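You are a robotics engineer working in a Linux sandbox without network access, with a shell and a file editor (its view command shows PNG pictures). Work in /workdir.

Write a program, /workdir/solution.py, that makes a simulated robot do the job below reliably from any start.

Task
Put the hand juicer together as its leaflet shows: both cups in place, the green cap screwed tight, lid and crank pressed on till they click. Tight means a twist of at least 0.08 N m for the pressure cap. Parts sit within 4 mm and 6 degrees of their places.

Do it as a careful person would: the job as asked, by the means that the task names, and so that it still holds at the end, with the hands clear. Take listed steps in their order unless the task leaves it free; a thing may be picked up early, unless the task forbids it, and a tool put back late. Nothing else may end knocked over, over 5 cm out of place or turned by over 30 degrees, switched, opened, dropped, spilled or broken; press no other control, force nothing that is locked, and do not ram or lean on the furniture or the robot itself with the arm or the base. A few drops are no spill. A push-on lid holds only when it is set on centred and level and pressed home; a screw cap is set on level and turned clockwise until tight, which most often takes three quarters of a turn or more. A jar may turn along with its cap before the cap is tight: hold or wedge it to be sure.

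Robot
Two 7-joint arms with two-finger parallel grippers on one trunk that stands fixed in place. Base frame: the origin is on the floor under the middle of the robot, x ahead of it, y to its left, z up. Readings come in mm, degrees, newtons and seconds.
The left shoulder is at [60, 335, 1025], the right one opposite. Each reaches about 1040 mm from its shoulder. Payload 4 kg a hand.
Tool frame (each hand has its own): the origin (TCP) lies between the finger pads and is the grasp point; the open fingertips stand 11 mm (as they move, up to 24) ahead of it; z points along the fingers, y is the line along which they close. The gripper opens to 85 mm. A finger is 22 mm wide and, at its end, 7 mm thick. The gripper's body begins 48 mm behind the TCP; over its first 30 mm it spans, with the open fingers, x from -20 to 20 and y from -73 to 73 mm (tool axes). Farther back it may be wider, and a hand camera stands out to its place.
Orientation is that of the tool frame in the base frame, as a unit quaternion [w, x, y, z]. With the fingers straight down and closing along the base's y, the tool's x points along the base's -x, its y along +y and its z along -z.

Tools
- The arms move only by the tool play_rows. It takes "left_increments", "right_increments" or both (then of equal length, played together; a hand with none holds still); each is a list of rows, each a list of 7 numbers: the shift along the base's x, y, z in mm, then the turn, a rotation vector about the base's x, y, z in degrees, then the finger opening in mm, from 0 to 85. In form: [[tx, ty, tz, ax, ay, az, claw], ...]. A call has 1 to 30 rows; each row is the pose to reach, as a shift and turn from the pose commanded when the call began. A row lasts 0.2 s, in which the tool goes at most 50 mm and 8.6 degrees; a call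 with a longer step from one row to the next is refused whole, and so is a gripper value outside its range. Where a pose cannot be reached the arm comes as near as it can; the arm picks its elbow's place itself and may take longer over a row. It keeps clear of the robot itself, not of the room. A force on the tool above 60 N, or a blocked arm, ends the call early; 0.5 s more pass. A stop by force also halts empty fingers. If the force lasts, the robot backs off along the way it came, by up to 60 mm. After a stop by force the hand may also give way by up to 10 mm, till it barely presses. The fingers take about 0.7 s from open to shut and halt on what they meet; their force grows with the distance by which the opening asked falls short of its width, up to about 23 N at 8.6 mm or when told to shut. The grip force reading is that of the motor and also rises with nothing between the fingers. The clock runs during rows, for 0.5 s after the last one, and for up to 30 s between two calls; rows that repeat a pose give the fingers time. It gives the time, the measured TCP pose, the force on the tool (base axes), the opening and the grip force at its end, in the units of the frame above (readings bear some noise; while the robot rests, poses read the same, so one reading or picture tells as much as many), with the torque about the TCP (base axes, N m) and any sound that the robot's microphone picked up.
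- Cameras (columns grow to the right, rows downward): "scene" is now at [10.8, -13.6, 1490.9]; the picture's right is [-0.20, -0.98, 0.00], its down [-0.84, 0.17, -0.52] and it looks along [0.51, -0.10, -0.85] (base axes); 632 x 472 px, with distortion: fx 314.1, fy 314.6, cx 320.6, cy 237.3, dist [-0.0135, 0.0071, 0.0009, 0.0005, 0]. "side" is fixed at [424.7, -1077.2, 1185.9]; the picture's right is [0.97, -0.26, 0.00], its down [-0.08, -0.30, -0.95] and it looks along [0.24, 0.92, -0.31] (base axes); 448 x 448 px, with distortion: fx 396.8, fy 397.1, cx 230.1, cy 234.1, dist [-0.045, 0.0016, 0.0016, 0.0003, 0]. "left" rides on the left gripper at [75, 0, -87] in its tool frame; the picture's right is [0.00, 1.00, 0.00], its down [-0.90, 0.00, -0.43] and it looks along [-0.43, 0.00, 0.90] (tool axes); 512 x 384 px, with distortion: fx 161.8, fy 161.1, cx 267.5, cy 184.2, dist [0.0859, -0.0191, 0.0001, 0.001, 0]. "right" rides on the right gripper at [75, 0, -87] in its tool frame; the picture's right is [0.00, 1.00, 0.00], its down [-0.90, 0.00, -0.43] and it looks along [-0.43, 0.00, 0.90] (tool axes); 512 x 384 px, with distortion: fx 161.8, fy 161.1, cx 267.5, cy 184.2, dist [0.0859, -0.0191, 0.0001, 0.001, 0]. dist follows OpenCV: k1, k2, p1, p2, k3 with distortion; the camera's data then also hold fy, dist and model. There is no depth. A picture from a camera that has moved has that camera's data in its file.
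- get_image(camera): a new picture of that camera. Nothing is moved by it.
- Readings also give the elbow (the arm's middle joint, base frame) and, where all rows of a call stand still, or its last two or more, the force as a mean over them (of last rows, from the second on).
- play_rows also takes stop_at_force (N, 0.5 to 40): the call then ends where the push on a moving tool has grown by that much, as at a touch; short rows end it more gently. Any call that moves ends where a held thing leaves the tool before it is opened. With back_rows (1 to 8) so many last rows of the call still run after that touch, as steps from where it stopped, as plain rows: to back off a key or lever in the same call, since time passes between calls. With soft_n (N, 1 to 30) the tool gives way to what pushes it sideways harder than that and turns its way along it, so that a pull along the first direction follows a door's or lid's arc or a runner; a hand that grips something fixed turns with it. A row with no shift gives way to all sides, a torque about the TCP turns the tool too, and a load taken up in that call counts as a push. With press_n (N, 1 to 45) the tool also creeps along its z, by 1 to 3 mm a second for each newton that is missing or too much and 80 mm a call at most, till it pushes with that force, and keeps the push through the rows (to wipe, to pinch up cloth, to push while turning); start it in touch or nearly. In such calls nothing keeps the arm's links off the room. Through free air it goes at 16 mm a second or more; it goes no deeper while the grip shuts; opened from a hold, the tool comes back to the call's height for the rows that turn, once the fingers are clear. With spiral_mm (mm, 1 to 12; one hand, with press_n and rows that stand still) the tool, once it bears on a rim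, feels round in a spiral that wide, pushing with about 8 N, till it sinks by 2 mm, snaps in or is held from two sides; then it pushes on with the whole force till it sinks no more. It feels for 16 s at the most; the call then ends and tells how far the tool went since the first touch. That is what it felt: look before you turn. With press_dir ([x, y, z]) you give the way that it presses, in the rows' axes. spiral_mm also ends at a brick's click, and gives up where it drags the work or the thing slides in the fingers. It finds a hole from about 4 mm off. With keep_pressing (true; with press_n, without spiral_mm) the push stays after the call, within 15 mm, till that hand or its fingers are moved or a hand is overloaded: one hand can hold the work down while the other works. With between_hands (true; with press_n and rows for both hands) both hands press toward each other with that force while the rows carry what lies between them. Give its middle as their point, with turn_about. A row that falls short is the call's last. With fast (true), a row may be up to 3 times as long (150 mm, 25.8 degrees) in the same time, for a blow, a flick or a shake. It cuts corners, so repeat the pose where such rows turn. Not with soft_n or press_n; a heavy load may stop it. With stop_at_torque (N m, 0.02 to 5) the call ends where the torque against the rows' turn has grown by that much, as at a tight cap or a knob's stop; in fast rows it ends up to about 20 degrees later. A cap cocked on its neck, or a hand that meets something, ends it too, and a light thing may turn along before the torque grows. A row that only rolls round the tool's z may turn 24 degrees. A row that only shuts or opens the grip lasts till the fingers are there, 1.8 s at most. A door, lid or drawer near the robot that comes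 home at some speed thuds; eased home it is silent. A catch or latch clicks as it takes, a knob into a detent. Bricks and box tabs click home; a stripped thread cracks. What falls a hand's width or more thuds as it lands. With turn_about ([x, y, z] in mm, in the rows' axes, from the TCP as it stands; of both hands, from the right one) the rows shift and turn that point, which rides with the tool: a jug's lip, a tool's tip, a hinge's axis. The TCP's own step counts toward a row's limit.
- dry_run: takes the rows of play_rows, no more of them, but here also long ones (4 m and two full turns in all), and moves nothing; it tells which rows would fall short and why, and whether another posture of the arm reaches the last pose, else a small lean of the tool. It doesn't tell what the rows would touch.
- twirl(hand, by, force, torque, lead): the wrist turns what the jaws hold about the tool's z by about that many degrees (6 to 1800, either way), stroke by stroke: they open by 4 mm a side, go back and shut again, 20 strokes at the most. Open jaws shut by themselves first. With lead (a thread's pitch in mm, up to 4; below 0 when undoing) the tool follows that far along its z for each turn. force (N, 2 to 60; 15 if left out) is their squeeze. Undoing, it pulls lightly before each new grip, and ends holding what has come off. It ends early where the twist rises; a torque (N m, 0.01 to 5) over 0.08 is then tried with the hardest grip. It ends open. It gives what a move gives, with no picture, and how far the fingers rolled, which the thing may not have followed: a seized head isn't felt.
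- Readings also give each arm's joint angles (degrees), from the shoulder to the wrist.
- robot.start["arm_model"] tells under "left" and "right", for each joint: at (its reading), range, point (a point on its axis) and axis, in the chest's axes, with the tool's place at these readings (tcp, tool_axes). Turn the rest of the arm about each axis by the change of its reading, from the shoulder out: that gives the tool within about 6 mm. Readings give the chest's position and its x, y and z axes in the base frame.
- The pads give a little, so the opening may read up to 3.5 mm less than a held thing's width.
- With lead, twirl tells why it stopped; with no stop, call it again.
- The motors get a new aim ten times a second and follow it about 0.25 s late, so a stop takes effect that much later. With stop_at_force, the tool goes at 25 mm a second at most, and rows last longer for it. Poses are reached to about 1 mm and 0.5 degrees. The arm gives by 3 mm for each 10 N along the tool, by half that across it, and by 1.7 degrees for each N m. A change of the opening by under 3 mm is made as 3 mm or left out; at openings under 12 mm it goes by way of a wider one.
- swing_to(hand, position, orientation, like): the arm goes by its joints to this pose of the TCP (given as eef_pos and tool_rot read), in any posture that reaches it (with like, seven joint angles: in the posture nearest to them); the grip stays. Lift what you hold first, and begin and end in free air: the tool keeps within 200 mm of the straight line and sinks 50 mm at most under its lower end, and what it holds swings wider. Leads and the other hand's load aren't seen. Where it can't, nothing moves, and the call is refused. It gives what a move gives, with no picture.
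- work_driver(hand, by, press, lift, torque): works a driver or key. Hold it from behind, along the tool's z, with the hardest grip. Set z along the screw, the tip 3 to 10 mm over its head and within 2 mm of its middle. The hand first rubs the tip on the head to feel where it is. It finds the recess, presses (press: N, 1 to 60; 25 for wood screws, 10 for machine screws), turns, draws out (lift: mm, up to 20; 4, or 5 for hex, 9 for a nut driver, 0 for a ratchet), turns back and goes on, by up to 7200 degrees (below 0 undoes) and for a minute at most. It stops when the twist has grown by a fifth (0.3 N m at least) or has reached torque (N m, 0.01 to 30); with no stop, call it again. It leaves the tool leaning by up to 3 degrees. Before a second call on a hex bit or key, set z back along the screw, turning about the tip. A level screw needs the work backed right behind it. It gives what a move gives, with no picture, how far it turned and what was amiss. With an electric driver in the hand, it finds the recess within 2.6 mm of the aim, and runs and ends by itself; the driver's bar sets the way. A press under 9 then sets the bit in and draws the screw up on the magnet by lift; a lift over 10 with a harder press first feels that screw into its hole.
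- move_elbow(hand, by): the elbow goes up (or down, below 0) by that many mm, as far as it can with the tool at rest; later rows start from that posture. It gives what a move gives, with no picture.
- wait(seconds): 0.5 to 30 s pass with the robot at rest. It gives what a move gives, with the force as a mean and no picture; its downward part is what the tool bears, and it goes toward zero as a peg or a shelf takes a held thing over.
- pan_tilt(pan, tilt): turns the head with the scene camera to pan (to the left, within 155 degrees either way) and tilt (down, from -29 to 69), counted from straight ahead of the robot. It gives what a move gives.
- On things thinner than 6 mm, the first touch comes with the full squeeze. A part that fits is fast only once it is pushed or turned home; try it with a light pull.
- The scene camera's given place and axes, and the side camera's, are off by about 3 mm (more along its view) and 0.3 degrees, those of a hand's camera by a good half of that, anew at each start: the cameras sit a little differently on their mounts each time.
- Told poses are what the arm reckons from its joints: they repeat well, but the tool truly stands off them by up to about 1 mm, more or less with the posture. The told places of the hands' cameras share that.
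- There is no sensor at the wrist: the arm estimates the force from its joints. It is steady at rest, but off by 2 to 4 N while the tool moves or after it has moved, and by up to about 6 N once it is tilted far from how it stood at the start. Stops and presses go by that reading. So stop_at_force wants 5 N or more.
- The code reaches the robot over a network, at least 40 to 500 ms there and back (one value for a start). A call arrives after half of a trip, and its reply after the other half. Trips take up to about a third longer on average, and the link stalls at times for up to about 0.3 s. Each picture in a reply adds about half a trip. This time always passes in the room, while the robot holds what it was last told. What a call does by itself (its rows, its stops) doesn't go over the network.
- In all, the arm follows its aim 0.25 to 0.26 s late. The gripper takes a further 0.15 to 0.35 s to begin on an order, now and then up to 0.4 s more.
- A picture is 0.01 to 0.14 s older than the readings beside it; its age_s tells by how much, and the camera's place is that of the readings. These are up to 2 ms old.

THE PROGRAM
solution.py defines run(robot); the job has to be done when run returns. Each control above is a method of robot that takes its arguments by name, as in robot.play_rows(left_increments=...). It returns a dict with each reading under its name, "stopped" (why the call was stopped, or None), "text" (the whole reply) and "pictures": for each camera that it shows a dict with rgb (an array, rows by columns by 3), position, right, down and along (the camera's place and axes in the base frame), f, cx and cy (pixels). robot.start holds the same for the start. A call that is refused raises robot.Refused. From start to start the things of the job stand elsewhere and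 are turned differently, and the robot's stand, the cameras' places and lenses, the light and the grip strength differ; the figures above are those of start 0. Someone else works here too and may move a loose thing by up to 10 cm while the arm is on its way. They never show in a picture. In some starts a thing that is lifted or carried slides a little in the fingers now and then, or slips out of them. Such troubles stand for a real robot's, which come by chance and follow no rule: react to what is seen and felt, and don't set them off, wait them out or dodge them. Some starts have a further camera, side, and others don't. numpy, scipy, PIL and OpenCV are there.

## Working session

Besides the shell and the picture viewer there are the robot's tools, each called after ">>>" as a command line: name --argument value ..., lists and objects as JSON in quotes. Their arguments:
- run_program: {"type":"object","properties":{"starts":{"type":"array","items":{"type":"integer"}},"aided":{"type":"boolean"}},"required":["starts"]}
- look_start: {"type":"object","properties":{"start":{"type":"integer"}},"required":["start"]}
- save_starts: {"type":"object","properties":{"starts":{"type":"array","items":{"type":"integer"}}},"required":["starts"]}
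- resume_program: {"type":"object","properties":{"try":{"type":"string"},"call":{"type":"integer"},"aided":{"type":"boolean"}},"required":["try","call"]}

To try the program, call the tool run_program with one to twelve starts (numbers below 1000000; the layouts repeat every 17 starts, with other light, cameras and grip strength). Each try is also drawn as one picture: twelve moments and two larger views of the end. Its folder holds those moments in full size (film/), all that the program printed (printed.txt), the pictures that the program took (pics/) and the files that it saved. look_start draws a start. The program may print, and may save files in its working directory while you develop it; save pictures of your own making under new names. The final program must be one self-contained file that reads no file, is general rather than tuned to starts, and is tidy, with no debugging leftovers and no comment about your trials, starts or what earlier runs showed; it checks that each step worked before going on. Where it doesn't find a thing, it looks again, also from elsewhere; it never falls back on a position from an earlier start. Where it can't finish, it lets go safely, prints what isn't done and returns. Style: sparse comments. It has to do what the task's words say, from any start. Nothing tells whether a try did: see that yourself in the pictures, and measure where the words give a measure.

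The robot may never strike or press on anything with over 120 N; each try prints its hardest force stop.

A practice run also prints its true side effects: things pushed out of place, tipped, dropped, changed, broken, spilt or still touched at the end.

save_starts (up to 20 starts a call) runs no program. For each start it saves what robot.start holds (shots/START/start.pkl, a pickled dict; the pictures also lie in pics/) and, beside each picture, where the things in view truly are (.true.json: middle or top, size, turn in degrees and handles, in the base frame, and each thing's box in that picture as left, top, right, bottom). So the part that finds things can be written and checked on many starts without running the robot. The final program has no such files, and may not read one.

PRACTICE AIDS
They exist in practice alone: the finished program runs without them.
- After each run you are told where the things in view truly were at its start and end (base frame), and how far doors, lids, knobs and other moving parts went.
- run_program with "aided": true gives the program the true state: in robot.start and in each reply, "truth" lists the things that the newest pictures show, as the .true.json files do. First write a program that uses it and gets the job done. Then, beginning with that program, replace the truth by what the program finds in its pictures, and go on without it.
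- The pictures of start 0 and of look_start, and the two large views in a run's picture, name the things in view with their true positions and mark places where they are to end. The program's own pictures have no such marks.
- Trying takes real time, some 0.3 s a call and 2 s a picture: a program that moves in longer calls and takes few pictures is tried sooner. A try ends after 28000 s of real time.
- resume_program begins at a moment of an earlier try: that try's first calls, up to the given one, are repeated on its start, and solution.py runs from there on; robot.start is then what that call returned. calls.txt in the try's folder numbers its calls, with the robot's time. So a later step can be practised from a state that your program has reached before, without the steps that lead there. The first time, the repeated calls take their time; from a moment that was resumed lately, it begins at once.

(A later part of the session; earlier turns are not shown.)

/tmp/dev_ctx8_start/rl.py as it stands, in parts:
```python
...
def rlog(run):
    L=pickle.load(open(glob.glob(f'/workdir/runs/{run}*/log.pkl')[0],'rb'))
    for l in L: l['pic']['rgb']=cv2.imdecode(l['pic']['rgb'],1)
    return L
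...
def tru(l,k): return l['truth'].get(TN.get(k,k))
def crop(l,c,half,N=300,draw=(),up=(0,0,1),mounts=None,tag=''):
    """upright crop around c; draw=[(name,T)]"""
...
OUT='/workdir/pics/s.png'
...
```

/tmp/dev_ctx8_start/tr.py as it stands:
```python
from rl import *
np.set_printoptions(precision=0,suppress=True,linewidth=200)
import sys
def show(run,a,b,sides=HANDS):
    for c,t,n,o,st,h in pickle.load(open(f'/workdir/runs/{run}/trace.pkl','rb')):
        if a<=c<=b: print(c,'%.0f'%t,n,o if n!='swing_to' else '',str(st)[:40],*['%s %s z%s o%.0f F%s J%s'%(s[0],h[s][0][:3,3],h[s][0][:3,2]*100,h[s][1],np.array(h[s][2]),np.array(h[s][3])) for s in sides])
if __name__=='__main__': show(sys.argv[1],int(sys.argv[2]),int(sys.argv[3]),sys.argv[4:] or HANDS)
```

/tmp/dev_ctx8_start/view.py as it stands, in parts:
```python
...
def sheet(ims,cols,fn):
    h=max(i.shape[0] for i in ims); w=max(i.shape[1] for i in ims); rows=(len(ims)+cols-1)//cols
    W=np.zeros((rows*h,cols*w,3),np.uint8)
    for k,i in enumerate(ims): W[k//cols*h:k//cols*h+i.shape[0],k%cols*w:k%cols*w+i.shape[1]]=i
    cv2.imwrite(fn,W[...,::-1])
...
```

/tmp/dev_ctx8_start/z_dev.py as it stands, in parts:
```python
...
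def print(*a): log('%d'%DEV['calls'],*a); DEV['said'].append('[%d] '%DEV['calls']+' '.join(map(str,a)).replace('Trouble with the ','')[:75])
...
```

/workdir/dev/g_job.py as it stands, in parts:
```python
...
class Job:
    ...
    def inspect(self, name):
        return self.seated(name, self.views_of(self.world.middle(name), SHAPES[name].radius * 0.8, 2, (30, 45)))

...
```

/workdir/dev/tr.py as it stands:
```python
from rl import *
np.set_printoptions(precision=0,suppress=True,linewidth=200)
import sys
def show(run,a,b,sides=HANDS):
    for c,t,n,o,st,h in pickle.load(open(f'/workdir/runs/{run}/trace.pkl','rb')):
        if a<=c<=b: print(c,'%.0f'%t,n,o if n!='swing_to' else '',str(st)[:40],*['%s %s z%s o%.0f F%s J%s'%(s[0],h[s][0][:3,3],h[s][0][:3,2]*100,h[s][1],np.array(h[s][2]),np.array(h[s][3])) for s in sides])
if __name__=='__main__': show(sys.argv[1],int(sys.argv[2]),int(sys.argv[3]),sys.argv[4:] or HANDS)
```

```bash
cd /workdir/dev; cat rl.py; cat z_dev.py; sed -n '/^4[4-8][0-9] /p' ../runs/045_start258/notes.txt; sed -n 452,478p ../runs/045_start258/calls.txt | cut -c1-200; ls ../runs/045_start258/pics | sed -n 50,90p
```

```text
"""helpers to reload a run's log"""
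import os; os.environ['OMP_NUM_THREADS']=os.environ['OPENBLAS_NUM_THREADS']='1'
from load import *
G=build(['a_geom','b_hand','b_parts','c_vision','d_arm','e_find','f_plan','g_job']); globals().update({k:v for k,v in G.items() if k!='__name__'})
cv2.setNumThreads(1)
from view import sheet,label,virt,proj
TN={'bowl':'juicer bowl','lid':'juicer lid','seal':'seal ring','cap':'pressure cap','stand':'juicer stand','board':'juicer board','leaflet':'juicer leaflet'}
def rlog(run):
    L=pickle.load(open(glob.glob(f'/workdir/runs/{run}*/log.pkl')[0],'rb'))
    for l in L: l['pic']['rgb']=cv2.imdecode(l['pic']['rgb'],1)
    return L
def mkview(l,mounts=None,board=None):
    c=l['camera']; h=l['hands'].get(c,(None,None))
    v=View(l['pic'],(mounts or l['mounts'])[c],h[0],h[1],[x for k,x in l['hands'].items() if k!=c])
    board=l['poses'].get('board') if board is None else board
    return v.balance(board) if board is not None else v
def boxmid(k): h=SHAPES[k].hull; return (h.min(0)+h.max(0))/2
def tru(l,k): return l['truth'].get(TN.get(k,k))
def crop(l,c,half,N=300,draw=(),up=(0,0,1),mounts=None,tag=''):
    """upright crop around c; draw=[(name,T)]"""
    P=dict(l['pic']); v=mkview(l,mounts); Q=v.pose
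    P.update(position=Q[:3,3],right=Q[:3,0],down=Q[:3,1],along=Q[:3,2],cx=P['cx']-.5,cy=P['cy']-.5)
    a=unit(vec(*c)-Q[:3,3]); up=vec(*up)
    if abs(a@up)>.97: up=vec(1,0,0)
    W=virt(P,c,half,N,up); im=W['rgb'].copy()
    for (n,T),col in zip(draw,itertools.cycle([(0,255,255),(255,0,255),(255,255,0)])):
        p=SHAPES[n].edges(apply(inv(T),v.eye))[0]
        for u in proj(W,apply(T,p)):
            if abs(u).max()<5000: cv2.circle(im,(int(u[0]*16),int(u[1]*16)),12,col,-1,cv2.LINE_AA,4)
    return label(im,'%d %s %s'%(l['call'],l['camera'][0],tag))
OUT='/workdir/pics/s.png'
def tpose(l,k):
    t=tru(l,k); R=rz(t['yaw']); return frame(vec(*t['centre'])-apply(R,boxmid(k)*vec(1,1,0))-UP*(t['centre'][2]-t['foot_top_z'][0]))@R


# ---------------------------------------------------------------- DEV ONLY
import pickle, time as _time
TN={'bowl':'juicer bowl','lid':'juicer lid','seal':'seal ring','cap':'pressure cap','stand':'juicer stand','board':'juicer board','leaflet':'juicer leaflet'}
DEV=dict(calls=0,truth={},job=None,log=[],trace=[],said=[])
_print=print
def log(*a): _print(*a,file=open('notes.txt','a'))
def print(*a): log('%d'%DEV['calls'],*a); DEV['said'].append('[%d] '%DEV['calls']+' '.join(map(str,a)).replace('Trouble with the ','')[:75])
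_call=Rig.call
def _dev_call(self,name,**o):
    r=_call(self,name,**o); DEV['calls']+=1
    tr=r.pop('truth',None); tr=tr['things'] if isinstance(tr,dict) else tr
    for t in tr or (): DEV['truth'][t['name']]=dict(t,call=DEV['calls'])
    if name=='get_image':
        c=o['camera']; j=DEV['job']
        DEV['log'].append(dict(call=DEV['calls'],camera=c,pic=r['pictures'][c],hands={a.side:(a.pose,a.read('opening')) for a in self.arms},truth=dict(DEV['truth']),poses=dict(j.world.poses),mounts=copy.deepcopy(j.mounts)))
    if r['stopped'] and 'as much as was asked' not in r['stopped'] and 'torque grew' not in r['stopped']: log('   [%d] stopped: %s'%(DEV['calls'],str(r['stopped'])[:110]))
    for line in r['text'].split('\n'):
        if any(w in line.lower() for w in ('sound','heard','short','click')): log('   [%d] %s'%(DEV['calls'],line[:200]))
    if name in('swing_to','move_elbow'): log('   [%d] %s %s'%(DEV['calls'],name,o['hand']))
    if name!='get_image': DEV['trace'].append((DEV['calls'],r['time'],name,{k:v for k,v in o.items() if 'incr' not in k},r['stopped'],{a.side:(a.pose,a.read('opening'),a.read('ft_force'),a.read('joint angles')) for a in self.arms}))
    return r
Rig.call=_dev_call
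def _reaches(self,arm,poses):
    rows=self.rows(arm,arm.pose,poses[::-(len(poses)//30+1)][::-1]); DEV['calls']+=1
    try: t=self.robot.dry_run(**{arm.side+'_increments':rows})['text']
    except self.robot.Refused as e: log('   dry refused',e); return True
    if 'fall short' in t: log('   [%d] of %d: %s'%(DEV['calls'],len(rows),t[:230]))
    return 'fall short' not in t
Rig.reaches=_reaches
_init=Job.__init__
def _dev_init(self,robot): _init(self,robot); DEV['job']=self
Job.__init__=_dev_init
def _fmt(v):
    if isinstance(v,(float,np.floating)): return '%.2f'%v
    if isinstance(v,(np.ndarray,list,tuple)): return '['+' '.join('%.1f'%x if isinstance(x,(float,np.floating)) and abs(x)>=1 else _fmt(x) for x in v)+']'
    return str(v)
def _err(name):
    t=DEV['truth'].get(TN.get(name,name)); P=DEV['job'].world.poses.get(name)
    if t is None or P is None: return ''
    h=SHAPES[name].hull; e=apply(P,(h.min(0)+h.max(0))/2)-t['centre']
    return 'err[%.1f %.1f %.1f] tilt %.0f:%s'%(*e,tilt_of(P),t.get('tilt'))+(' yaw %.1f'%wrap(heading(P[:3,0])-t['yaw']) if SHAPES[name].keyed and tilt_of(P)<20 else '')+(' (old)' if t['call']<DEV['calls']-1 else '')
def note(what,name,**k):
    log('%d %.0fs %s %s: %s %s'%(DEV['calls'],DEV['job'].rig.now['time'],what,name,' '.join('%s=%s'%(a,_fmt(b)) for a,b in k.items()),_err(name)))
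def peek(job,arm):
    if arm: job.picture(arm)
def checkpoint(job,tag,**k):
    pickle.dump(dict(calls=DEV['calls'],poses=job.world.poses,mounts=job.mounts,done=job.done,table=job.world.table,fallen=job.world.upset,grips=[a.grip for a in job.rig.arms],shoulders=[a.shoulder for a in job.rig.arms],**k),open('ck_%s.pkl'%tag.replace(' ','_'),'wb'))
def restore(robot,path):
    c=pickle.load(open(path,'rb'))
    if 'arm_model' not in robot.start: robot.start['arm_model']=pickle.load(open('/workdir/shots/0/start.pkl','rb'))['arm_model']
    job=Job(robot); job.world.poses=c['poses']; job.mounts=c['mounts']; job.done=c['done']; job.world.table=c['table']; job.world.upset=c.get('fallen',set()); DEV['calls']=c['calls']
    for a,g,s in zip(job.rig.arms,c['grips'],c['shoulders']): a.grip,a.shoulder=g,s
    return job,c
_run=run
def run(robot):
    try: (globals().get('experiment') or _run)(robot)
    except Exception:
        import traceback; log(traceback.format_exc()); _print(traceback.format_exc()[-500:])
    finally:
        for l in DEV['log']: l['pic']=dict(l['pic'],rgb=cv2.imencode('.png',l['pic']['rgb'])[1])
        pickle.dump(DEV['log'],open('log.pkl','wb')); pickle.dump(DEV['trace'],open('trace.pkl','wb'))
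        _print('done %d; '%len(DEV['job'].done)+' '.join(DEV['said'][:6]))
def from_truth(job,name):
    t=DEV['truth'][TN.get(name,name)]; h=SHAPES[name].hull; m=(h.min(0)+h.max(0))/2; R=rz(t['yaw'])
    job.world.poses[name]=frame(vec(*t['centre'][:2],t['foot_top_z'][0])-apply(R,m*vec(1,1,0)))@R
def tshow(*names):
    log('   ',DEV['calls'],' | '.join('%s %s y%d t%d z%s'%(n,_fmt(t['centre'][:2]),t['yaw'],t['tilt'],t['foot_top_z'][0]) for n in names for t in [DEV['truth'][TN.get(n,n)]]))
441 798s track stand: share=0.53 length=1170.78 err[-0.8 -0.0 -0.9] tilt 0:0 yaw 0.0
441 798s seated strainer: share=0.63 off=[-1.3 0.10 -1.1] tilt=0.58 yaw=0.00 err[-0.4 1.6 0.2] tilt 0:0
448 805s located auger: score=0.48 by=0.88 err[-0.0 0.2 -0.0] tilt 0:0
448 805s plan auger: arm=right kind=[0 0 0] cost=0.00 final=True opening=35.80 goal=[492.5 -12.9 850.2] err[-0.0 0.2 -0.0] tilt 0:0
453 810s pregrasp auger: score=0.29 err[-0.0 0.2 -0.0] tilt 0:0
453 810s pregrasp again auger: score=0.32 by=1.07 err[-0.0 0.2 -0.0] tilt 0:0
456 817s gripped auger: width=13.90 expected=13.80 err[-1.0 0.3 0.0] tilt 0:0
458 819s in hand auger: support=[0.41 193.5] moved=[5.6 -0.61 0.16 -0.03 8.9 0.00] err[-1.5 0.9 26.7] tilt 0:1
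461 Trouble with the auger: it slipped out of the fingers.
475 844s wide auger: score=0.23 at=[738.4 43.6 760.1] 
482 882s located auger: score=0.18 by=0.00 err[276.4 4.7 -174.8] tilt 81:52
452 810.4 s play_rows
453 810.6 s get_image
454 812.7 s play_rows
455 815.2 s play_rows
456 816.9 s play_rows
457 818.7 s play_rows
458 818.9 s get_image
459 819.6 s dry_run
460 824.8 s play_rows
461 826.1 s play_rows
462 829.0 s move_elbow
463 829.2 s dry_run
464 830.4 s play_rows
465 832.0 s play_rows
466 832.2 s get_image
467 832.8 s dry_run
468 834.8 s play_rows
469 835.1 s get_image
470 835.5 s dry_run
471 838.0 s play_rows
472 838.3 s get_image
473 838.8 s dry_run
474 843.5 s play_rows
475 843.7 s get_image
476 874.0 s dry_run
477 876.6 s play_rows
478 877.8 s play_rows
066_right.png
078_right.json
078_right.png
081_right.json
081_right.png
087_right.json
087_right.png
093_right.json
093_right.png
105_right.json
105_right.png
109_right.json
109_right.png
112_right.json
112_right.png
119_right.json
119_right.png
123_right.json
123_right.png
126_right.json
126_right.png
132_right.json
132_right.png
138_right.json
138_right.png
142_right.json
142_right.png
151_right.json
151_right.png
154_right.json
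154_right.png
159_right.json
159_right.png
165_right.json
165_right.png
172_right.json
172_right.png
173_left.json
173_left.png
178_right.json
178_right.png
```

```bash
cd /workdir/dev; cat c_vision.py; cat d_arm.py
```

```text
# ---------------------------------------------------------------- pictures

def above(x, limit, width):
    return 0.5 + 0.5 * np.tanh((x - limit) / (2 * width))


# Functions of log red/green, log green/blue and log brightness, each relative to the board.
COLOURS = {
    "green": lambda a, b, v: above(-a, 0.2, 0.04) * above(b - a, 0.25, 0.05),
    "orange": lambda a, b, v: above(a + b + 0.45 * v, 0.2, 0.06),
    "brown": lambda a, b, v: above(a - b, 0.03, 0.04) * above(a, 0.07, 0.04) * above(-v, 0.35, 0.1),
    "black": lambda a, b, v: above(-a - b - 0.15 * v, 0.0, 0.05) * above(-v, 0.45, 0.12),
    "steel": lambda a, b, v: above(-a - b, 0.0, 0.07) * above(-v, 0.0, 0.15),
    "grey": lambda a, b, v: above(-a - b, 0.15, 0.05),
    "pale": lambda a, b, v: above(-a - b, 0.15, 0.05) * above(v, -0.2, 0.1),
    "clear": lambda a, b, v: np.clip(0.5 - a - b, 0, 1) * above(v, -0.9, 0.1),
}


class View:
    """One picture with its camera. mount is the camera's offset from its told place; hand is the tool that bears it."""

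    def __init__(self, picture, mount, hand=None, opening=85.0, strangers=()):
        axes = np.array([picture[k] for k in ("right", "down", "along")], float).T
        self.told = frame(picture["position"], Rotation.from_matrix(axes).as_matrix())
        self.mount, self.hand = mount, hand
        self.focal = vec(picture["f"], picture.get("fy", picture["f"]))
        self.centre = vec(picture["cx"], picture["cy"]) - 0.5
        self.dist = picture.get("dist", np.zeros(5))
        self.rgb = cv2.GaussianBlur(np.asarray(picture["rgb"], np.float32), (0, 0), 0.6)
        self.gx, self.gy = (cv2.Scharr(self.rgb, -1, *d, scale=1 / 32) for d in ((1, 0), (0, 1)))
        self.grain = 1.5 + float(np.median(norm(self.gx)))
        self.free = np.zeros(self.rgb.shape[:2], np.float32)
        self.free[2:-2, 2:-2] = 1
        if hand is not None:
            self.mask(hand, hand_pieces(opening)[:-3])
        for T, width in strangers:
            self.mask(T, hand_pieces(width))
        xx, xy, yy = ((a * b).sum(2) for a, b in ((self.gx, self.gx), (self.gx, self.gy), (self.gy, self.gy)))
        ways = np.dstack([xx - yy, 2 * xy]) * (self.free / (xx + yy + (3 * self.grain) ** 2))[..., None]
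        self.ways = cv2.GaussianBlur(ways, (0, 0), 1.2)
        self.tones, self.likes = np.log(self.rgb + 8), {}

    def balance(self, board):
        """Takes the board's wood as the measure of colour and brightness."""
        grid = np.mgrid[-400:400:40j, -160:160:16j, 12:12:1j].reshape(3, -1).T
        uv = self.project(apply(board, grid))
        tones = sample(self.tones, uv[sample(self.free, uv) > 0.99])
        wood = tones[(tones[:, 0] - tones[:, 2] > 0.25) & (tones[:, 0] - tones[:, 1] < 0.33)]
        if len(wood) < 20:
            wood = tones if len(tones) else self.tones.reshape(-1, 3)
        self.tones -= np.median(wood, 0)
        return self

    def like(self, colour):
        if colour not in self.likes:
            r, g, b = cv2.split(self.tones)
            self.likes[colour] = COLOURS[colour](r - g, g - b, g) * self.free
        return self.likes[colour]

    def paint(self, mask, points):
        uv = self.project(points)
        uv = uv[uv[:, 0] > -1e4]
        if len(uv):
            cv2.fillConvexPoly(mask, cv2.convexHull(np.round(uv).astype(np.int32)), 1)

    @property
    def pose(self):
        return self.told @ self.mount

    @property
    def eye(self):
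        return self.pose[:3, 3]

    def mask(self, T, pieces):
        """Leaves out the pixels that these pieces of a hand at T cover."""
        hidden = np.zeros(self.free.shape, np.uint8)
        for piece in pieces:
            self.paint(hidden, apply(T, filled(piece)))
        self.free[cv2.dilate(hidden, np.ones((3, 3), np.uint8)) > 0] = 0

    def shifted(self, by):
        view = copy.copy(self)
        view.told = frame(by) @ self.told
        return view

    def shows(self, point, others=()):
        return sample(self.free, self.project(point[None]))[0] > 0.5 and not covered(point[None], self.eye, others)[0]

    def unmasked(self):
        view = copy.copy(self)
        view.free = np.ones_like(self.free)
        return view

    def project(self, points):
        P = self.pose
        c = (points - P[:3, 3]) @ P[:3, :3]
        x, y = c[..., 0] / np.maximum(c[..., 2], 1), c[..., 1] / np.maximum(c[..., 2], 1)
        k1, k2, p1, p2, k3 = self.dist
        r2 = x * x + y * y
        q = np.minimum(r2, 3.6)
        k = 1 + q * (k1 + q * (k2 + q * k3))
        uv = np.stack([x * k + 2 * p1 * x * y + p2 * (r2 + 2 * x * x),
                       y * k + 2 * p2 * x * y + p1 * (r2 + 2 * y * y)], -1) * self.focal + self.centre
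        uv[r2 > 9] = -2e4
        return uv

    def slopes(self, points):
        """Pixels, and how they move per mm along each axis."""
        uv = self.project(points + np.vstack([np.zeros(3), np.eye(3)])[:, None])
        return uv[0], (uv[1:] - uv[0]).transpose(1, 2, 0)

    def outline(self, shape, T, others=()):
        """The shape's edge points that show: places, pixels, pixel normals, pixel slopes, pixel lengths."""
        p, tangent, out = shape.edges(apply(inv(T), self.eye))
        p, tangent, out = apply(T, p), tangent @ T[:3, :3].T, out @ T[:3, :3].T
        uv, J = self.slopes(p)
        seen = sample(self.free, uv) > 0.99
        seen[seen] = ~covered(p[seen] + 0.5 * out[seen], self.eye, others)
        along = np.einsum("nij,nj->ni", J[seen], tangent[seen])
        return p[seen], uv[seen], unit(along[:, ::-1] * vec(1, -1)), J[seen], norm(along) * shape.gap

    def match(self, shape, T, reach, others=()):
        """For each edge point: its place, pixels per mm across the edge, the way to the picture's edge, a weight."""
        p, uv, n, J, length = self.outline(shape, T, others)
        if len(p) < 4:
            return np.zeros((0, 3)), np.zeros((0, 3)), np.zeros(0), np.zeros(0), np.zeros(0)
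        offsets = np.arange(-np.ceil(reach) - 0.5, np.ceil(reach) + 0.6, 0.5)
        at = uv[:, None] + offsets[:, None] * n[:, None]
        gx, gy = sample(self.gx, at), sample(self.gy, at)
        nx, ny = n[:, 0, None, None], n[:, 1, None, None]
        across = norm(gx * nx + gy * ny)
        clean = np.maximum(across ** 2 - 3 * norm(gy * nx - gx * ny) ** 2, 0) * (sample(self.free, at) > 0.99)
        strength = (clean / (across ** 2 + (1.5 * self.grain) ** 2))[:, 1:-1]
        before, here, after = across[:, :-2], across[:, 1:-1], across[:, 2:]
        strength *= (here >= before) & (here > after)
        best = np.argmax(strength * here ** 0.25 * np.exp(-(offsets[1:-1] / reach) ** 2), 1)
        i = np.arange(len(p)), best
        fine = 0.25 * (after[i] - before[i]) / np.maximum(2 * here[i] - before[i] - after[i], 1e-6)
        length = np.minimum(length, 3.0)
        return p, np.einsum("ni,nij->nj", n, J), offsets[1:-1][best] + np.clip(fine, -0.3, 0.3), strength[i] * length, length


def sample(image, uv):
    flat = np.asarray(uv, np.float32).reshape(-1, 2)
    padded = np.zeros((len(flat) // 256 + 1, 256, 2), np.float32)
    padded.reshape(-1, 2)[:len(flat)] = flat
    found = cv2.remap(image, padded, None, cv2.INTER_LINEAR).reshape((-1,) + image.shape[2:])
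    return found[:len(flat)].reshape(np.shape(uv)[:-1] + image.shape[2:])


def covered(points, eye, others):
    hit = np.zeros(len(points), bool)
    for shape, T in others:
        middle, ray = apply(T, shape.middle) - points, eye - points
        t = np.clip((middle * ray).sum(1) / (ray * ray).sum(1), 0, 1)
        near = ~hit & (norm(middle - t[:, None] * ray) < shape.radius)
        if near.any():
            hit[near] = shape.hides(apply(inv(T), points[near]), apply(inv(T), eye))
    return hit


def lever(points, pull, pivot):
    return np.c_[pull, np.radians(np.cross(points - pivot, pull))]


def robust_step(A, way, weight, reach, so_far):
    step = np.zeros(len(so_far))
    for _ in range(4):
        w = weight / (1 + ((way - A @ step) / (0.3 * reach)) ** 2) / (1 + reach ** 2)
        step = np.linalg.solve((A.T * w) @ A + np.eye(len(step)), (A.T * w) @ way - so_far)
    return step


def fit(shape, T, views, freedom, others=(), reaches=(4, 3, 2, 1.5, 1.2), axes=np.eye(3), pivot=None, focus=np.inf):
    """Moves the pose T onto the pictures' edges, most of all those within focus of the pivot.

    freedom holds the likely errors along and about axes, in mm and degrees.
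    """
    pivot = shape.middle if pivot is None else pivot
    basis = np.kron(np.eye(2), axes) * np.asarray(freedom, float)
    total = np.zeros(6)
    for reach in reaches:
        p, pull, way, weight, _ = (np.concatenate(x) for x in zip(*[v.match(shape, T, reach, others) for v in views]))
        weight = weight / (1 + (norm(p - apply(T, pivot)) / focus) ** 4)
        step = robust_step(lever(p, pull, apply(T, pivot)) @ basis, way, weight, reach, total)
        T, total = nudged(T, basis @ step, pivot), total + step
    return T


def support(shape, T, views, others=()):
    """The share of the outline that the pictures bear out, in all of its directions, and its length in pixels."""
    _, pull, way, weight, length = (np.concatenate(x) for x in zip(*[v.match(shape, T, 1.5, others) for v in views]))
    sector = np.round(heading(pull.T) / 45).astype(int) % 4
    found, lengths = (np.bincount(sector, x, 4) for x in (weight * np.exp(-(way / 1.1) ** 2), length))
    return (np.sqrt(found).sum() / np.sqrt(lengths + 3).sum()) ** 2, length.sum()


def patches(shape, T, view, others):
    """Pixels and pixel slopes of the shape's coloured faces that show, by colour."""
    p, eye = shape.skin + 0.5 * shape.normals, apply(inv(T), view.eye)
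    facing = np.flatnonzero(((shape.normals * unit(eye - p)).sum(1) > 0.3) & (shape.colours != ""))
    facing = facing[::len(facing) // 80 + 1]
    facing = facing[~shape.hides(p[facing], eye)]
    p = apply(T, p[facing])
    uv, J = view.slopes(p)
    seen = (sample(view.free, uv) > 0.99) & ~covered(p, view.eye, others)
    colours = shape.colours[facing]
    return [(c, uv[seen & (colours == c)], J[seen & (colours == c)]) for c in sorted(set(colours[seen]))]


def colouring(shape, T, views, others=()):
    found = {}
    for view in views:
        for colour, uv, _ in patches(shape, T, view, others):
            found.setdefault(colour, []).extend(sample(view.like(colour), uv))
    return np.prod([np.mean(x) for x in found.values()]) ** (1 / len(found)) if found else 0.0


def scan(shape, T, views, others, radius, step, coloured=True):
    """The best level shift of the pose T, with its score."""
    ticks = np.arange(-radius, radius + 0.1, step)
    shifts = np.array(list(itertools.product(ticks, ticks)), np.float32)
    edge, count, tint, tinted = np.zeros(len(shifts)), 20, np.zeros(len(shifts)), 5

    def moved(uv, J):
        return uv + (shifts @ J[:, :, :2].reshape(-1, 2).T).reshape(len(shifts), -1, 2)

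    for view in views:
        _, uv, n, J, _ = view.outline(shape, T, others)
        uv, n, J = (x[::len(n) // 90 + 1] for x in (uv, n, J))
        doubled = np.c_[n[:, 0] ** 2 - n[:, 1] ** 2, 2 * n[:, 0] * n[:, 1]]
        edge += sample(view.ways, moved(uv, J)).reshape(len(shifts), -1) @ doubled.ravel()
        count += len(uv)
        for colour, uv, J in patches(shape, T, view, others) if coloured else ():
            tint += sample(view.like(colour), moved(uv[::2], J[::2])).sum(1)
            tinted += len(uv[::2])
    score = edge / count * (0.3 + tint / tinted)
    return score.max(), shift(*shifts[score.argmax()]) @ T


def calibrate(views, shape, T, freedom, trust):
    """Corrects the cameras' mounts in place, from their own fingertips and from a shape that they all see."""
    mounts = list({id(v.mount): v.mount for v in views}.values())
    slack = vec(2, 2, 3, 0.2, 0.2, 0.2)
    scale = np.r_[freedom, np.tile(slack, len(mounts))]
    total = np.r_[np.zeros(6), np.concatenate([np.r_[m[:3, 3], turn_of(m[:3, :3])] / slack for m in mounts])]
    bare = {view: view.unmasked() for view in views if view.hand is not None}
    for reach in (3, 2, 1.5, 1.2, 1.2) if trust else (6, 5, 4, 3, 2):
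        rows = []
        for view in views:
            column = 6 + 6 * [m is view.mount for m in mounts].index(True)
            targets = [(view, shape, T, trust)] + ([(bare[view], PADS, view.hand, 1.0)] if view in bare else [])
            for seen_in, target, pose, share in targets:
                p, pull, way, weight, _ = seen_in.match(target, pose, reach)
                A = np.zeros((len(p), len(scale)))
                A[:, :6] = lever(p, pull, apply(T, shape.middle)) * (target is shape)
                A[:, column:column + 6] = -lever(p, pull, view.eye) @ np.kron(np.eye(2), view.pose[:3, :3])
                rows.append((A * scale, way, weight * share))
        step = robust_step(*(np.concatenate(x) for x in zip(*rows)), reach, total)
        total, change = total + step, (step * scale).reshape(-1, 6)
        T = nudged(T, change[0], shape.middle)
        for mount, d in zip(mounts, change[1:]):
            mount[:] = mount @ frame(d[:3], turn(d[3:]))
    return T


# ---------------------------------------------------------------- arms

UPPER_ARM, FOREARM, WRIST_TO_TCP, REACH = 420.8, 314.3, 309.5, 724.0
DOWN = frame(R=np.diag([-1.0, 1.0, -1.0]))
LENS = vec(75, 0, -87)
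HOME_JOINTS = [-60, 24, -56, 92, 21, 75, 1]
LOWEST_ELBOW = 1040.0


class Trouble(Exception):
    tries = 1


class Lost(Trouble):
    tries = 4


def pointing(p, yaw=0.0, lean=0.0):
    """A tool pose whose camera looks toward the heading yaw, with the fingers swung that way by lean."""
    return frame(p) @ rz(yaw) @ ry(-lean) @ DOWN


class Arm:
    def __init__(self, rig, side):
        self.rig, self.side = rig, side
        self.sign = 1 if side == "left" else -1
        self.model, self.chest = rig.robot.start["arm_model"][side], vec(*rig.now["chest position"])
        self.shoulder = self.chest + self.model["point"][1]
        self.home = pointing((440, 480 * self.sign, 1030), 180)
        self.grip = 85.0

    def read(self, name):
        return self.rig.now[self.side + "_" + name]

    @property
    def other(self):
        return self.rig.arms[self.side == "left"]

    @property
    def pose(self):
        w, x, y, z = self.read("tool_rot")
        return frame(self.read("eef_pos"), Rotation.from_quat([x, y, z, w]).as_matrix())

    @property
    def swivel(self):
        """How far the elbow is swung outward from its highest place."""
        along, elbow = unit(apply(self.pose, (0, 0, -WRIST_TO_TCP)) - self.shoulder), self.read("elbow") - self.shoulder
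        up = unit(UP - along * along[2])
        return heading((elbow @ up, self.sign * elbow @ np.cross(up, along)))

    def tool_at(self, joints):
        """The tool's pose at these joint angles."""
        T = frame(self.chest)
        for point, axis, change in zip(self.model["point"], self.model["axis"], joints - vec(*self.model["at"])):
            T = T @ frame(point, turn(unit(axis) * change)) @ frame(-vec(*point))
        return T @ frame(self.model["tcp"], np.transpose(self.model["tool_axes"]))

    def forearm(self, p, z, swivel=20.0):
        """The forearm's direction for a tool at p that points along z, and the wrist's distance from the shoulder."""
        span = p - WRIST_TO_TCP * z - self.shoulder
        along, d = unit(span), np.clip(norm(span), 200, UPPER_ARM + FOREARM - 1)[..., None]
        cosine = (FOREARM ** 2 + d * d - UPPER_ARM ** 2) / (2 * FOREARM * d)
        up = unit(UP - along * along[..., 2:])
        elbow = np.cos(np.radians(swivel)) * up + np.sin(np.radians(swivel)) * self.sign * np.cross(up, along)
        return along * cosine - elbow * np.sqrt(1 - cosine ** 2), norm(span)

    def posture(self, T):
        """Stretch in mm, wrist bend and wrist roll in degrees."""
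        x, z = T[..., :3, 0], T[..., :3, 2]
        fore, reach = self.forearm(T[..., :3, 3], z)
        return reach, angle(fore, z), np.degrees(np.arctan2(dot(np.cross(fore, x), z), dot(fore, x)))

    def cramped(self, wrist):
        """By how much the wrist is too near the body."""
        return 190 + 0.35 * np.maximum(100 - self.sign * wrist[..., 1], 0) - wrist[..., 0]

    def forearm_axes(self, p, z):
        """The way in which the elbow bends the forearm, its hinge, and the forearm's direction."""
        fore = self.forearm(p, z)[0]
        hinge = unit(np.cross(p - WRIST_TO_TCP * z - self.shoulder, fore))
        return np.cross(hinge, fore), hinge, fore

    def flexion(self, p, z):
        """How far the wrist bends, and to which side, counted from the way in which the elbow bends."""
        inward, hinge, fore = self.forearm_axes(p, z)
        return angle(z, fore), np.degrees(np.arctan2(dot(z, hinge), dot(z, inward)))

    def flexed(self, p, z):
        """For a way through the places p, directions from the first of z to the last in which the wrist bends evenly."""
        bend, side = (np.radians(np.linspace(a[0], a[-1], len(p)))[:, None] for a in self.flexion(p, z))
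        for _ in range(10):
            inward, hinge, fore = self.forearm_axes(p, z)
            z = unit(z + np.cos(bend) * fore + np.sin(bend) * (np.cos(side) * inward + np.sin(side) * hinge))
        return z

    def strain(self, T):
        """How awkward the poses are; infinite beyond the arm's range."""
        p, z, (reach, bend, roll) = T[..., :3, 3], T[..., :3, 2], self.posture(T)
        wrist, straight = p - WRIST_TO_TCP * z, np.min([angle(self.forearm(p, z, s)[0], z) for s in (-10, 20, 50)], 0)
        hard = np.maximum([(reach - REACH) / 40 + 1, (bend - 95) / 15, (np.abs(roll) - 110) / 40], 0)
        soft = np.maximum([(400 - reach) / 65, (44 - straight) / 18, (np.abs(self.flexion(p, z)[1]) - 70) / 40,
                           self.cramped(wrist) / 60 + 1, -self.sign * wrist[..., 1] / 110 - 1], 0)
        cost = (hard ** 2).sum(0) + (soft ** 4).sum(0) + np.maximum(-self.sign * p[..., 1], 0) / 300
        return np.where((hard.max(0) > 1) | (soft.max(0) > 1.5), np.inf, cost)

    def limb(self, T):
        """Points along the middle of hand, wrist and forearm."""
        p, z, t = T[:3, 3], T[:3, 2], np.linspace(0, 1, 8)[:, None]
        return np.vstack([p - z * (110 + t * (WRIST_TO_TCP - 110)), p - z * WRIST_TO_TCP - t * FOREARM * self.forearm(p, z)[0]])

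    def distance(self, T):
        return norm(self.limb(T)[:, None] - self.other.limb(self.other.pose)).min()

    def drawn_in(self, p, z, least=0.0):
        """The place near p, at its height, that keeps the wrist within the arm's range and least from the shoulder."""
        p = p + vec(max(self.cramped(p - WRIST_TO_TCP * z), 0), 0, 0)
        span = p - WRIST_TO_TCP * z - self.shoulder
        limits = np.sqrt(np.maximum(vec(least, REACH) ** 2 - span[2] ** 2, 1))
        return p + (np.clip(norm(span[:2]), *limits) - norm(span[:2])) * unit(vec(*span[:2], 0))

    def raised(self, T, height):
        return frame(self.drawn_in(vec(*T[:2, 3], max(height, T[2, 3])), T[:3, 2]), T[:3, :3])

    def sweep(self, A, B):
        """Poses from A to B in which the wrist neither straightens nor meets a stop."""
        joint = self.sign * self.read("joint angles")[6]
        first, last = joint + wrap(self.posture(A)[2] - joint), self.posture(B)[2]
        count = int(max(apart(A, B)[0] / 25, angle(A[:3, 2], B[:3, 2]) / 8, abs(last - first) / 12)) + 2
        straight, poses, least = np.linspace(A, B, count), [], min(self.posture(A)[0], self.posture(B)[0], 400)
        places, ways = straight[:, :3, 3], unit(straight[:, :3, 2])
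        bend, side = self.flexion(places, ways)
        if bend.min() < min(bend[0], bend[-1], 38) - 5 or np.abs(np.diff(side)).max() > 180:
            ways = self.flexed(places, ways)
        for p, z, roll in list(zip(places, ways, np.linspace(first, last, count)))[1:-1]:
            p = self.drawn_in(p, z, least)
            y = unit(np.cross(z, self.forearm(p, z)[0]))
            poses.append(frame(p, np.c_[np.cross(y, z), y, z]) @ rz(roll))
        return poses + [B]


def paced(start, poses, step=45.0, swing=8.0):
    """Rows that pass evenly through poses, no longer than step and swing."""
    knots = [start] + list(poses)
    cost = np.cumsum([0] + [max(d / step, a / swing, 1e-6) for d, a in map(apart, knots, knots[1:])])
    rows = []
    for c in np.linspace(0, cost[-1], int(np.ceil(cost[-1])) + 1)[1:]:
        i = min(np.searchsorted(cost, c), len(knots) - 1)
        rows.append(blend(knots[i - 1], knots[i], (c - cost[i - 1]) / (cost[i] - cost[i - 1])))
    return rows


class Rig:
    def __init__(self, robot):
        self.robot, self.now, self.clicks = robot, robot.start, 0
        self.arms = [Arm(self, side) for side in HANDS]

    def call(self, name, **options):
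        try:
            reply = getattr(self.robot, name)(**options)
        except self.robot.Refused as refusal:
            raise Trouble("the robot refused a move: %s" % refusal)
        self.clicks += any(word in str(reply.get("heard")) for word in ("snap", "click"))
        self.now = {**self.now, **reply}
        return self.now

    @staticmethod
    def rows(arm, start, poses):
        return [np.r_[T[:3, 3] - start[:3, 3], turn_of(T[:3, :3] @ start[:3, :3].T), arm.grip].tolist() for T in poses]

    def reaches(self, arm, poses):
        rows = self.rows(arm, arm.pose, poses[::-(len(poses) // 30 + 1)][::-1])
        try:
            return "fall short" not in self.robot.dry_run(**{arm.side + "_increments": rows})["text"]
        except self.robot.Refused:
            return True

    def play(self, paths, **options):
        """Moves the arms through their rows of poses; returns why it was stopped, if it was."""
        count = max(map(len, paths.values()))
        starts = {arm: arm.pose for arm in paths}
        for first in range(0, count, 30):
            rows = {}
            for arm, path in paths.items():
                part = [path[min(i, len(path) - 1)] for i in range(first, min(count, first + 30))]
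                rows[arm.side + "_increments"], starts[arm] = self.rows(arm, starts[arm], part), part[-1]
            if self.call("play_rows", **rows, **options)["stopped"]:
                break
        return self.now["stopped"]

    def go(self, arm, poses, step=45.0, swing=8.0, **options):
        return self.play({arm: paced(arm.pose, poses, step, swing) + [poses[-1]]}, **options)

    def twist(self, arm, degrees, pivot, **options):
        """Turns a hand that points down clockwise about the upright through the pivot; one that does not lean just rolls."""
        turns = np.linspace(0, degrees, int(degrees / 20) + 2)[1:]
        if angle(arm.pose[:3, 2], -UP) < 4:
            return self.play({arm: [arm.pose @ rz(a) for a in turns]}, **options)
        return self.go(arm, [frame(pivot) @ rz(-a) @ frame(-pivot) @ arm.pose for a in turns], **options)

    def untwist(self, arm):
        """Gives an arm that is at home its usual posture back, if it has drifted from it."""
        joints = vec(*arm.read("joint angles"))
        drift = np.abs(joints - HOME_JOINTS)
        if drift.max() > 35:
            stages = np.linspace(joints, HOME_JOINTS, int(drift[:6].max() / 70) + 2)[1:]
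            for like, T in zip(stages, [arm.tool_at(stage) for stage in stages[:-1]] + [arm.home]):
                x, y, z, w = Rotation.from_matrix(T[:3, :3]).as_quat().tolist()
                self.call("swing_to", hand=arm.side, position=T[:3, 3].tolist(), orientation=[w, x, y, z], like=like.tolist())

    def set_grip(self, arm, opening):
        arm.grip = float(np.clip(opening, 0, 85))
        self.play({arm: [arm.pose] * 2})
        return arm.read("opening")
```

```bash
cd /workdir/dev; cat > t.py <<'E'
from rl import *
L=rlog('045_start258')
ims=[]
for l in L:
    if 456<=l['call']<=476:
        t=tru(l,'auger'); print(l['call'],l['camera'],t['centre'],t.get('tilt'),t['call'], tru(l,'strainer')['centre'],tru(l,'strainer')['tilt'])
        ims.append(crop(l,t['centre'],110,400))
print(tru(l,'auger'))
sheet(ims,OUT,3) if False else None
import inspect; print(inspect.signature(sheet))
E
python3 t.py; cat view.py | head -40; python3 tr.py 045_start258 456 463 right
```

```text
458 right [492.0, -234.0, 823.0] 1 458 [493.0, -13.0, 882.0] 0
466 right [460.0, -32.0, 953.0] 14 466 [488.0, -15.0, 884.0] 8
469 right [477.0, -53.0, 945.0] 54 469 [489.0, -15.0, 884.0] 8
472 right [457.0, -27.0, 946.0] 51 472 [489.0, -8.0, 884.0] 8
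475 right [457.0, -27.0, 946.0] 51 475 [489.0, -8.0, 884.0] 8
{'name': 'auger', 'centre': [456.0, -31.0, 946.0], 'size': [55.0, 55.0, 142.0], 'yaw': -72.0, 'tilt': 52, 'foot_top_z': [872.0, 1019.0], 'call': 757}
(ims, cols, fn)
import numpy as np, cv2, pickle, json, glob, sys
sys.path.insert(0,'/workdir/dev')
from lib0 import *
def camR(P): return np.array([P['right'],P['down'],P['along']],float)
def proj(P,X):
    X=np.asarray(X,float); c=(X-np.asarray(P['position']))@camR(P).T
    x=c[...,0]/c[...,2]; y=c[...,1]/c[...,2]; r2=x*x+y*y
    k1,k2,p1,p2,k3=P['dist']; k=1+r2*(k1+r2*(k2+r2*k3))
    return np.stack([P['f']*(x*k+2*p1*x*y+p2*(r2+2*x*x))+P['cx'],P['fy']*(y*k+p1*(r2+2*y*y)+2*p2*x*y)+P['cy']],-1)
def virt(P,c,half,N=400,up=None):
    """virtual pinhole aimed at c, covering +-half mm at its distance"""
    e=np.asarray(P['position'],float); a=unit(V(*c)-e); d=np.linalg.norm(V(*c)-e)
    r=-V(*P['right']) if up is None else np.cross(a,up); r=unit(r-a*(r@a)); dn=np.cross(a,r)
    f=N/2/half*d
    u,v=np.meshgrid(np.arange(N)-(N-1)/2,np.arange(N)-(N-1)/2)
    X=e+a*f+u[...,None]*r+v[...,None]*dn
    m=proj(P,X).astype(np.float32)
    im=cv2.remap(np.ascontiguousarray(P['rgb']),m[...,0],m[...,1],cv2.INTER_CUBIC)
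    return dict(position=e,right=r,down=dn,along=a,f=f,fy=f,cx=(N-1)/2,cy=(N-1)/2,dist=[0]*5,rgb=im)
def sheet(ims,cols,fn):
    h=max(i.shape[0] for i in ims); w=max(i.shape[1] for i in ims); rows=(len(ims)+cols-1)//cols
    W=np.zeros((rows*h,cols*w,3),np.uint8)
    for k,i in enumerate(ims): W[k//cols*h:k//cols*h+i.shape[0],k%cols*w:k%cols*w+i.shape[1]]=i
    cv2.imwrite(fn,W[...,::-1])
def loadpic(fn):
    P=json.load(open(fn[:-4]+'.json')); P['rgb']=cv2.imread(fn)[...,::-1].copy()
    for k in('position','right','down','along','dist'): P[k]=np.array(P[k],float)
    return P
def label(im,s):
    im=np.ascontiguousarray(im); cv2.putText(im,str(s),(3,14),0,0.45,(255,255,0),1,cv2.LINE_AA); return im
456 817 play_rows {} None r [ 491. -233.  887.] z[  -0.   -0. -100.] o14 F[-1. -2.  1.] J[ -11.   33.  -35.  100.   23.   54. -108.]
457 819 play_rows {} None r [ 491. -234.  914.] z[  -0.    1. -100.] o13 F[-1. -2.  2.] J[ -12.   31.  -36.   98.   20.   58. -106.]
460 825 play_rows {} None r [ 491.  -16. 1087.] z[ -8. -13. -99.] o12 F[-1. -1. -1.] J[ 20.  48. -61.  42.  43. 113.   2.]
461 826 play_rows {} stopped in row 2 (right hand): the held  r [ 491.  -16. 1063.] z[ -8. -13. -99.] o0 F[-2. -2. -1.] J[ 18.  49. -61.  47.  42. 109.   1.]
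462 829 move_elbow {'hand': 'right', 'by': 200} None r [ 491.  -16. 1063.] z[ -8. -13. -99.] o0 F[-2. -1. -0.] J[ 35.  39.  -8.  48.   8. 101.  20.]
```

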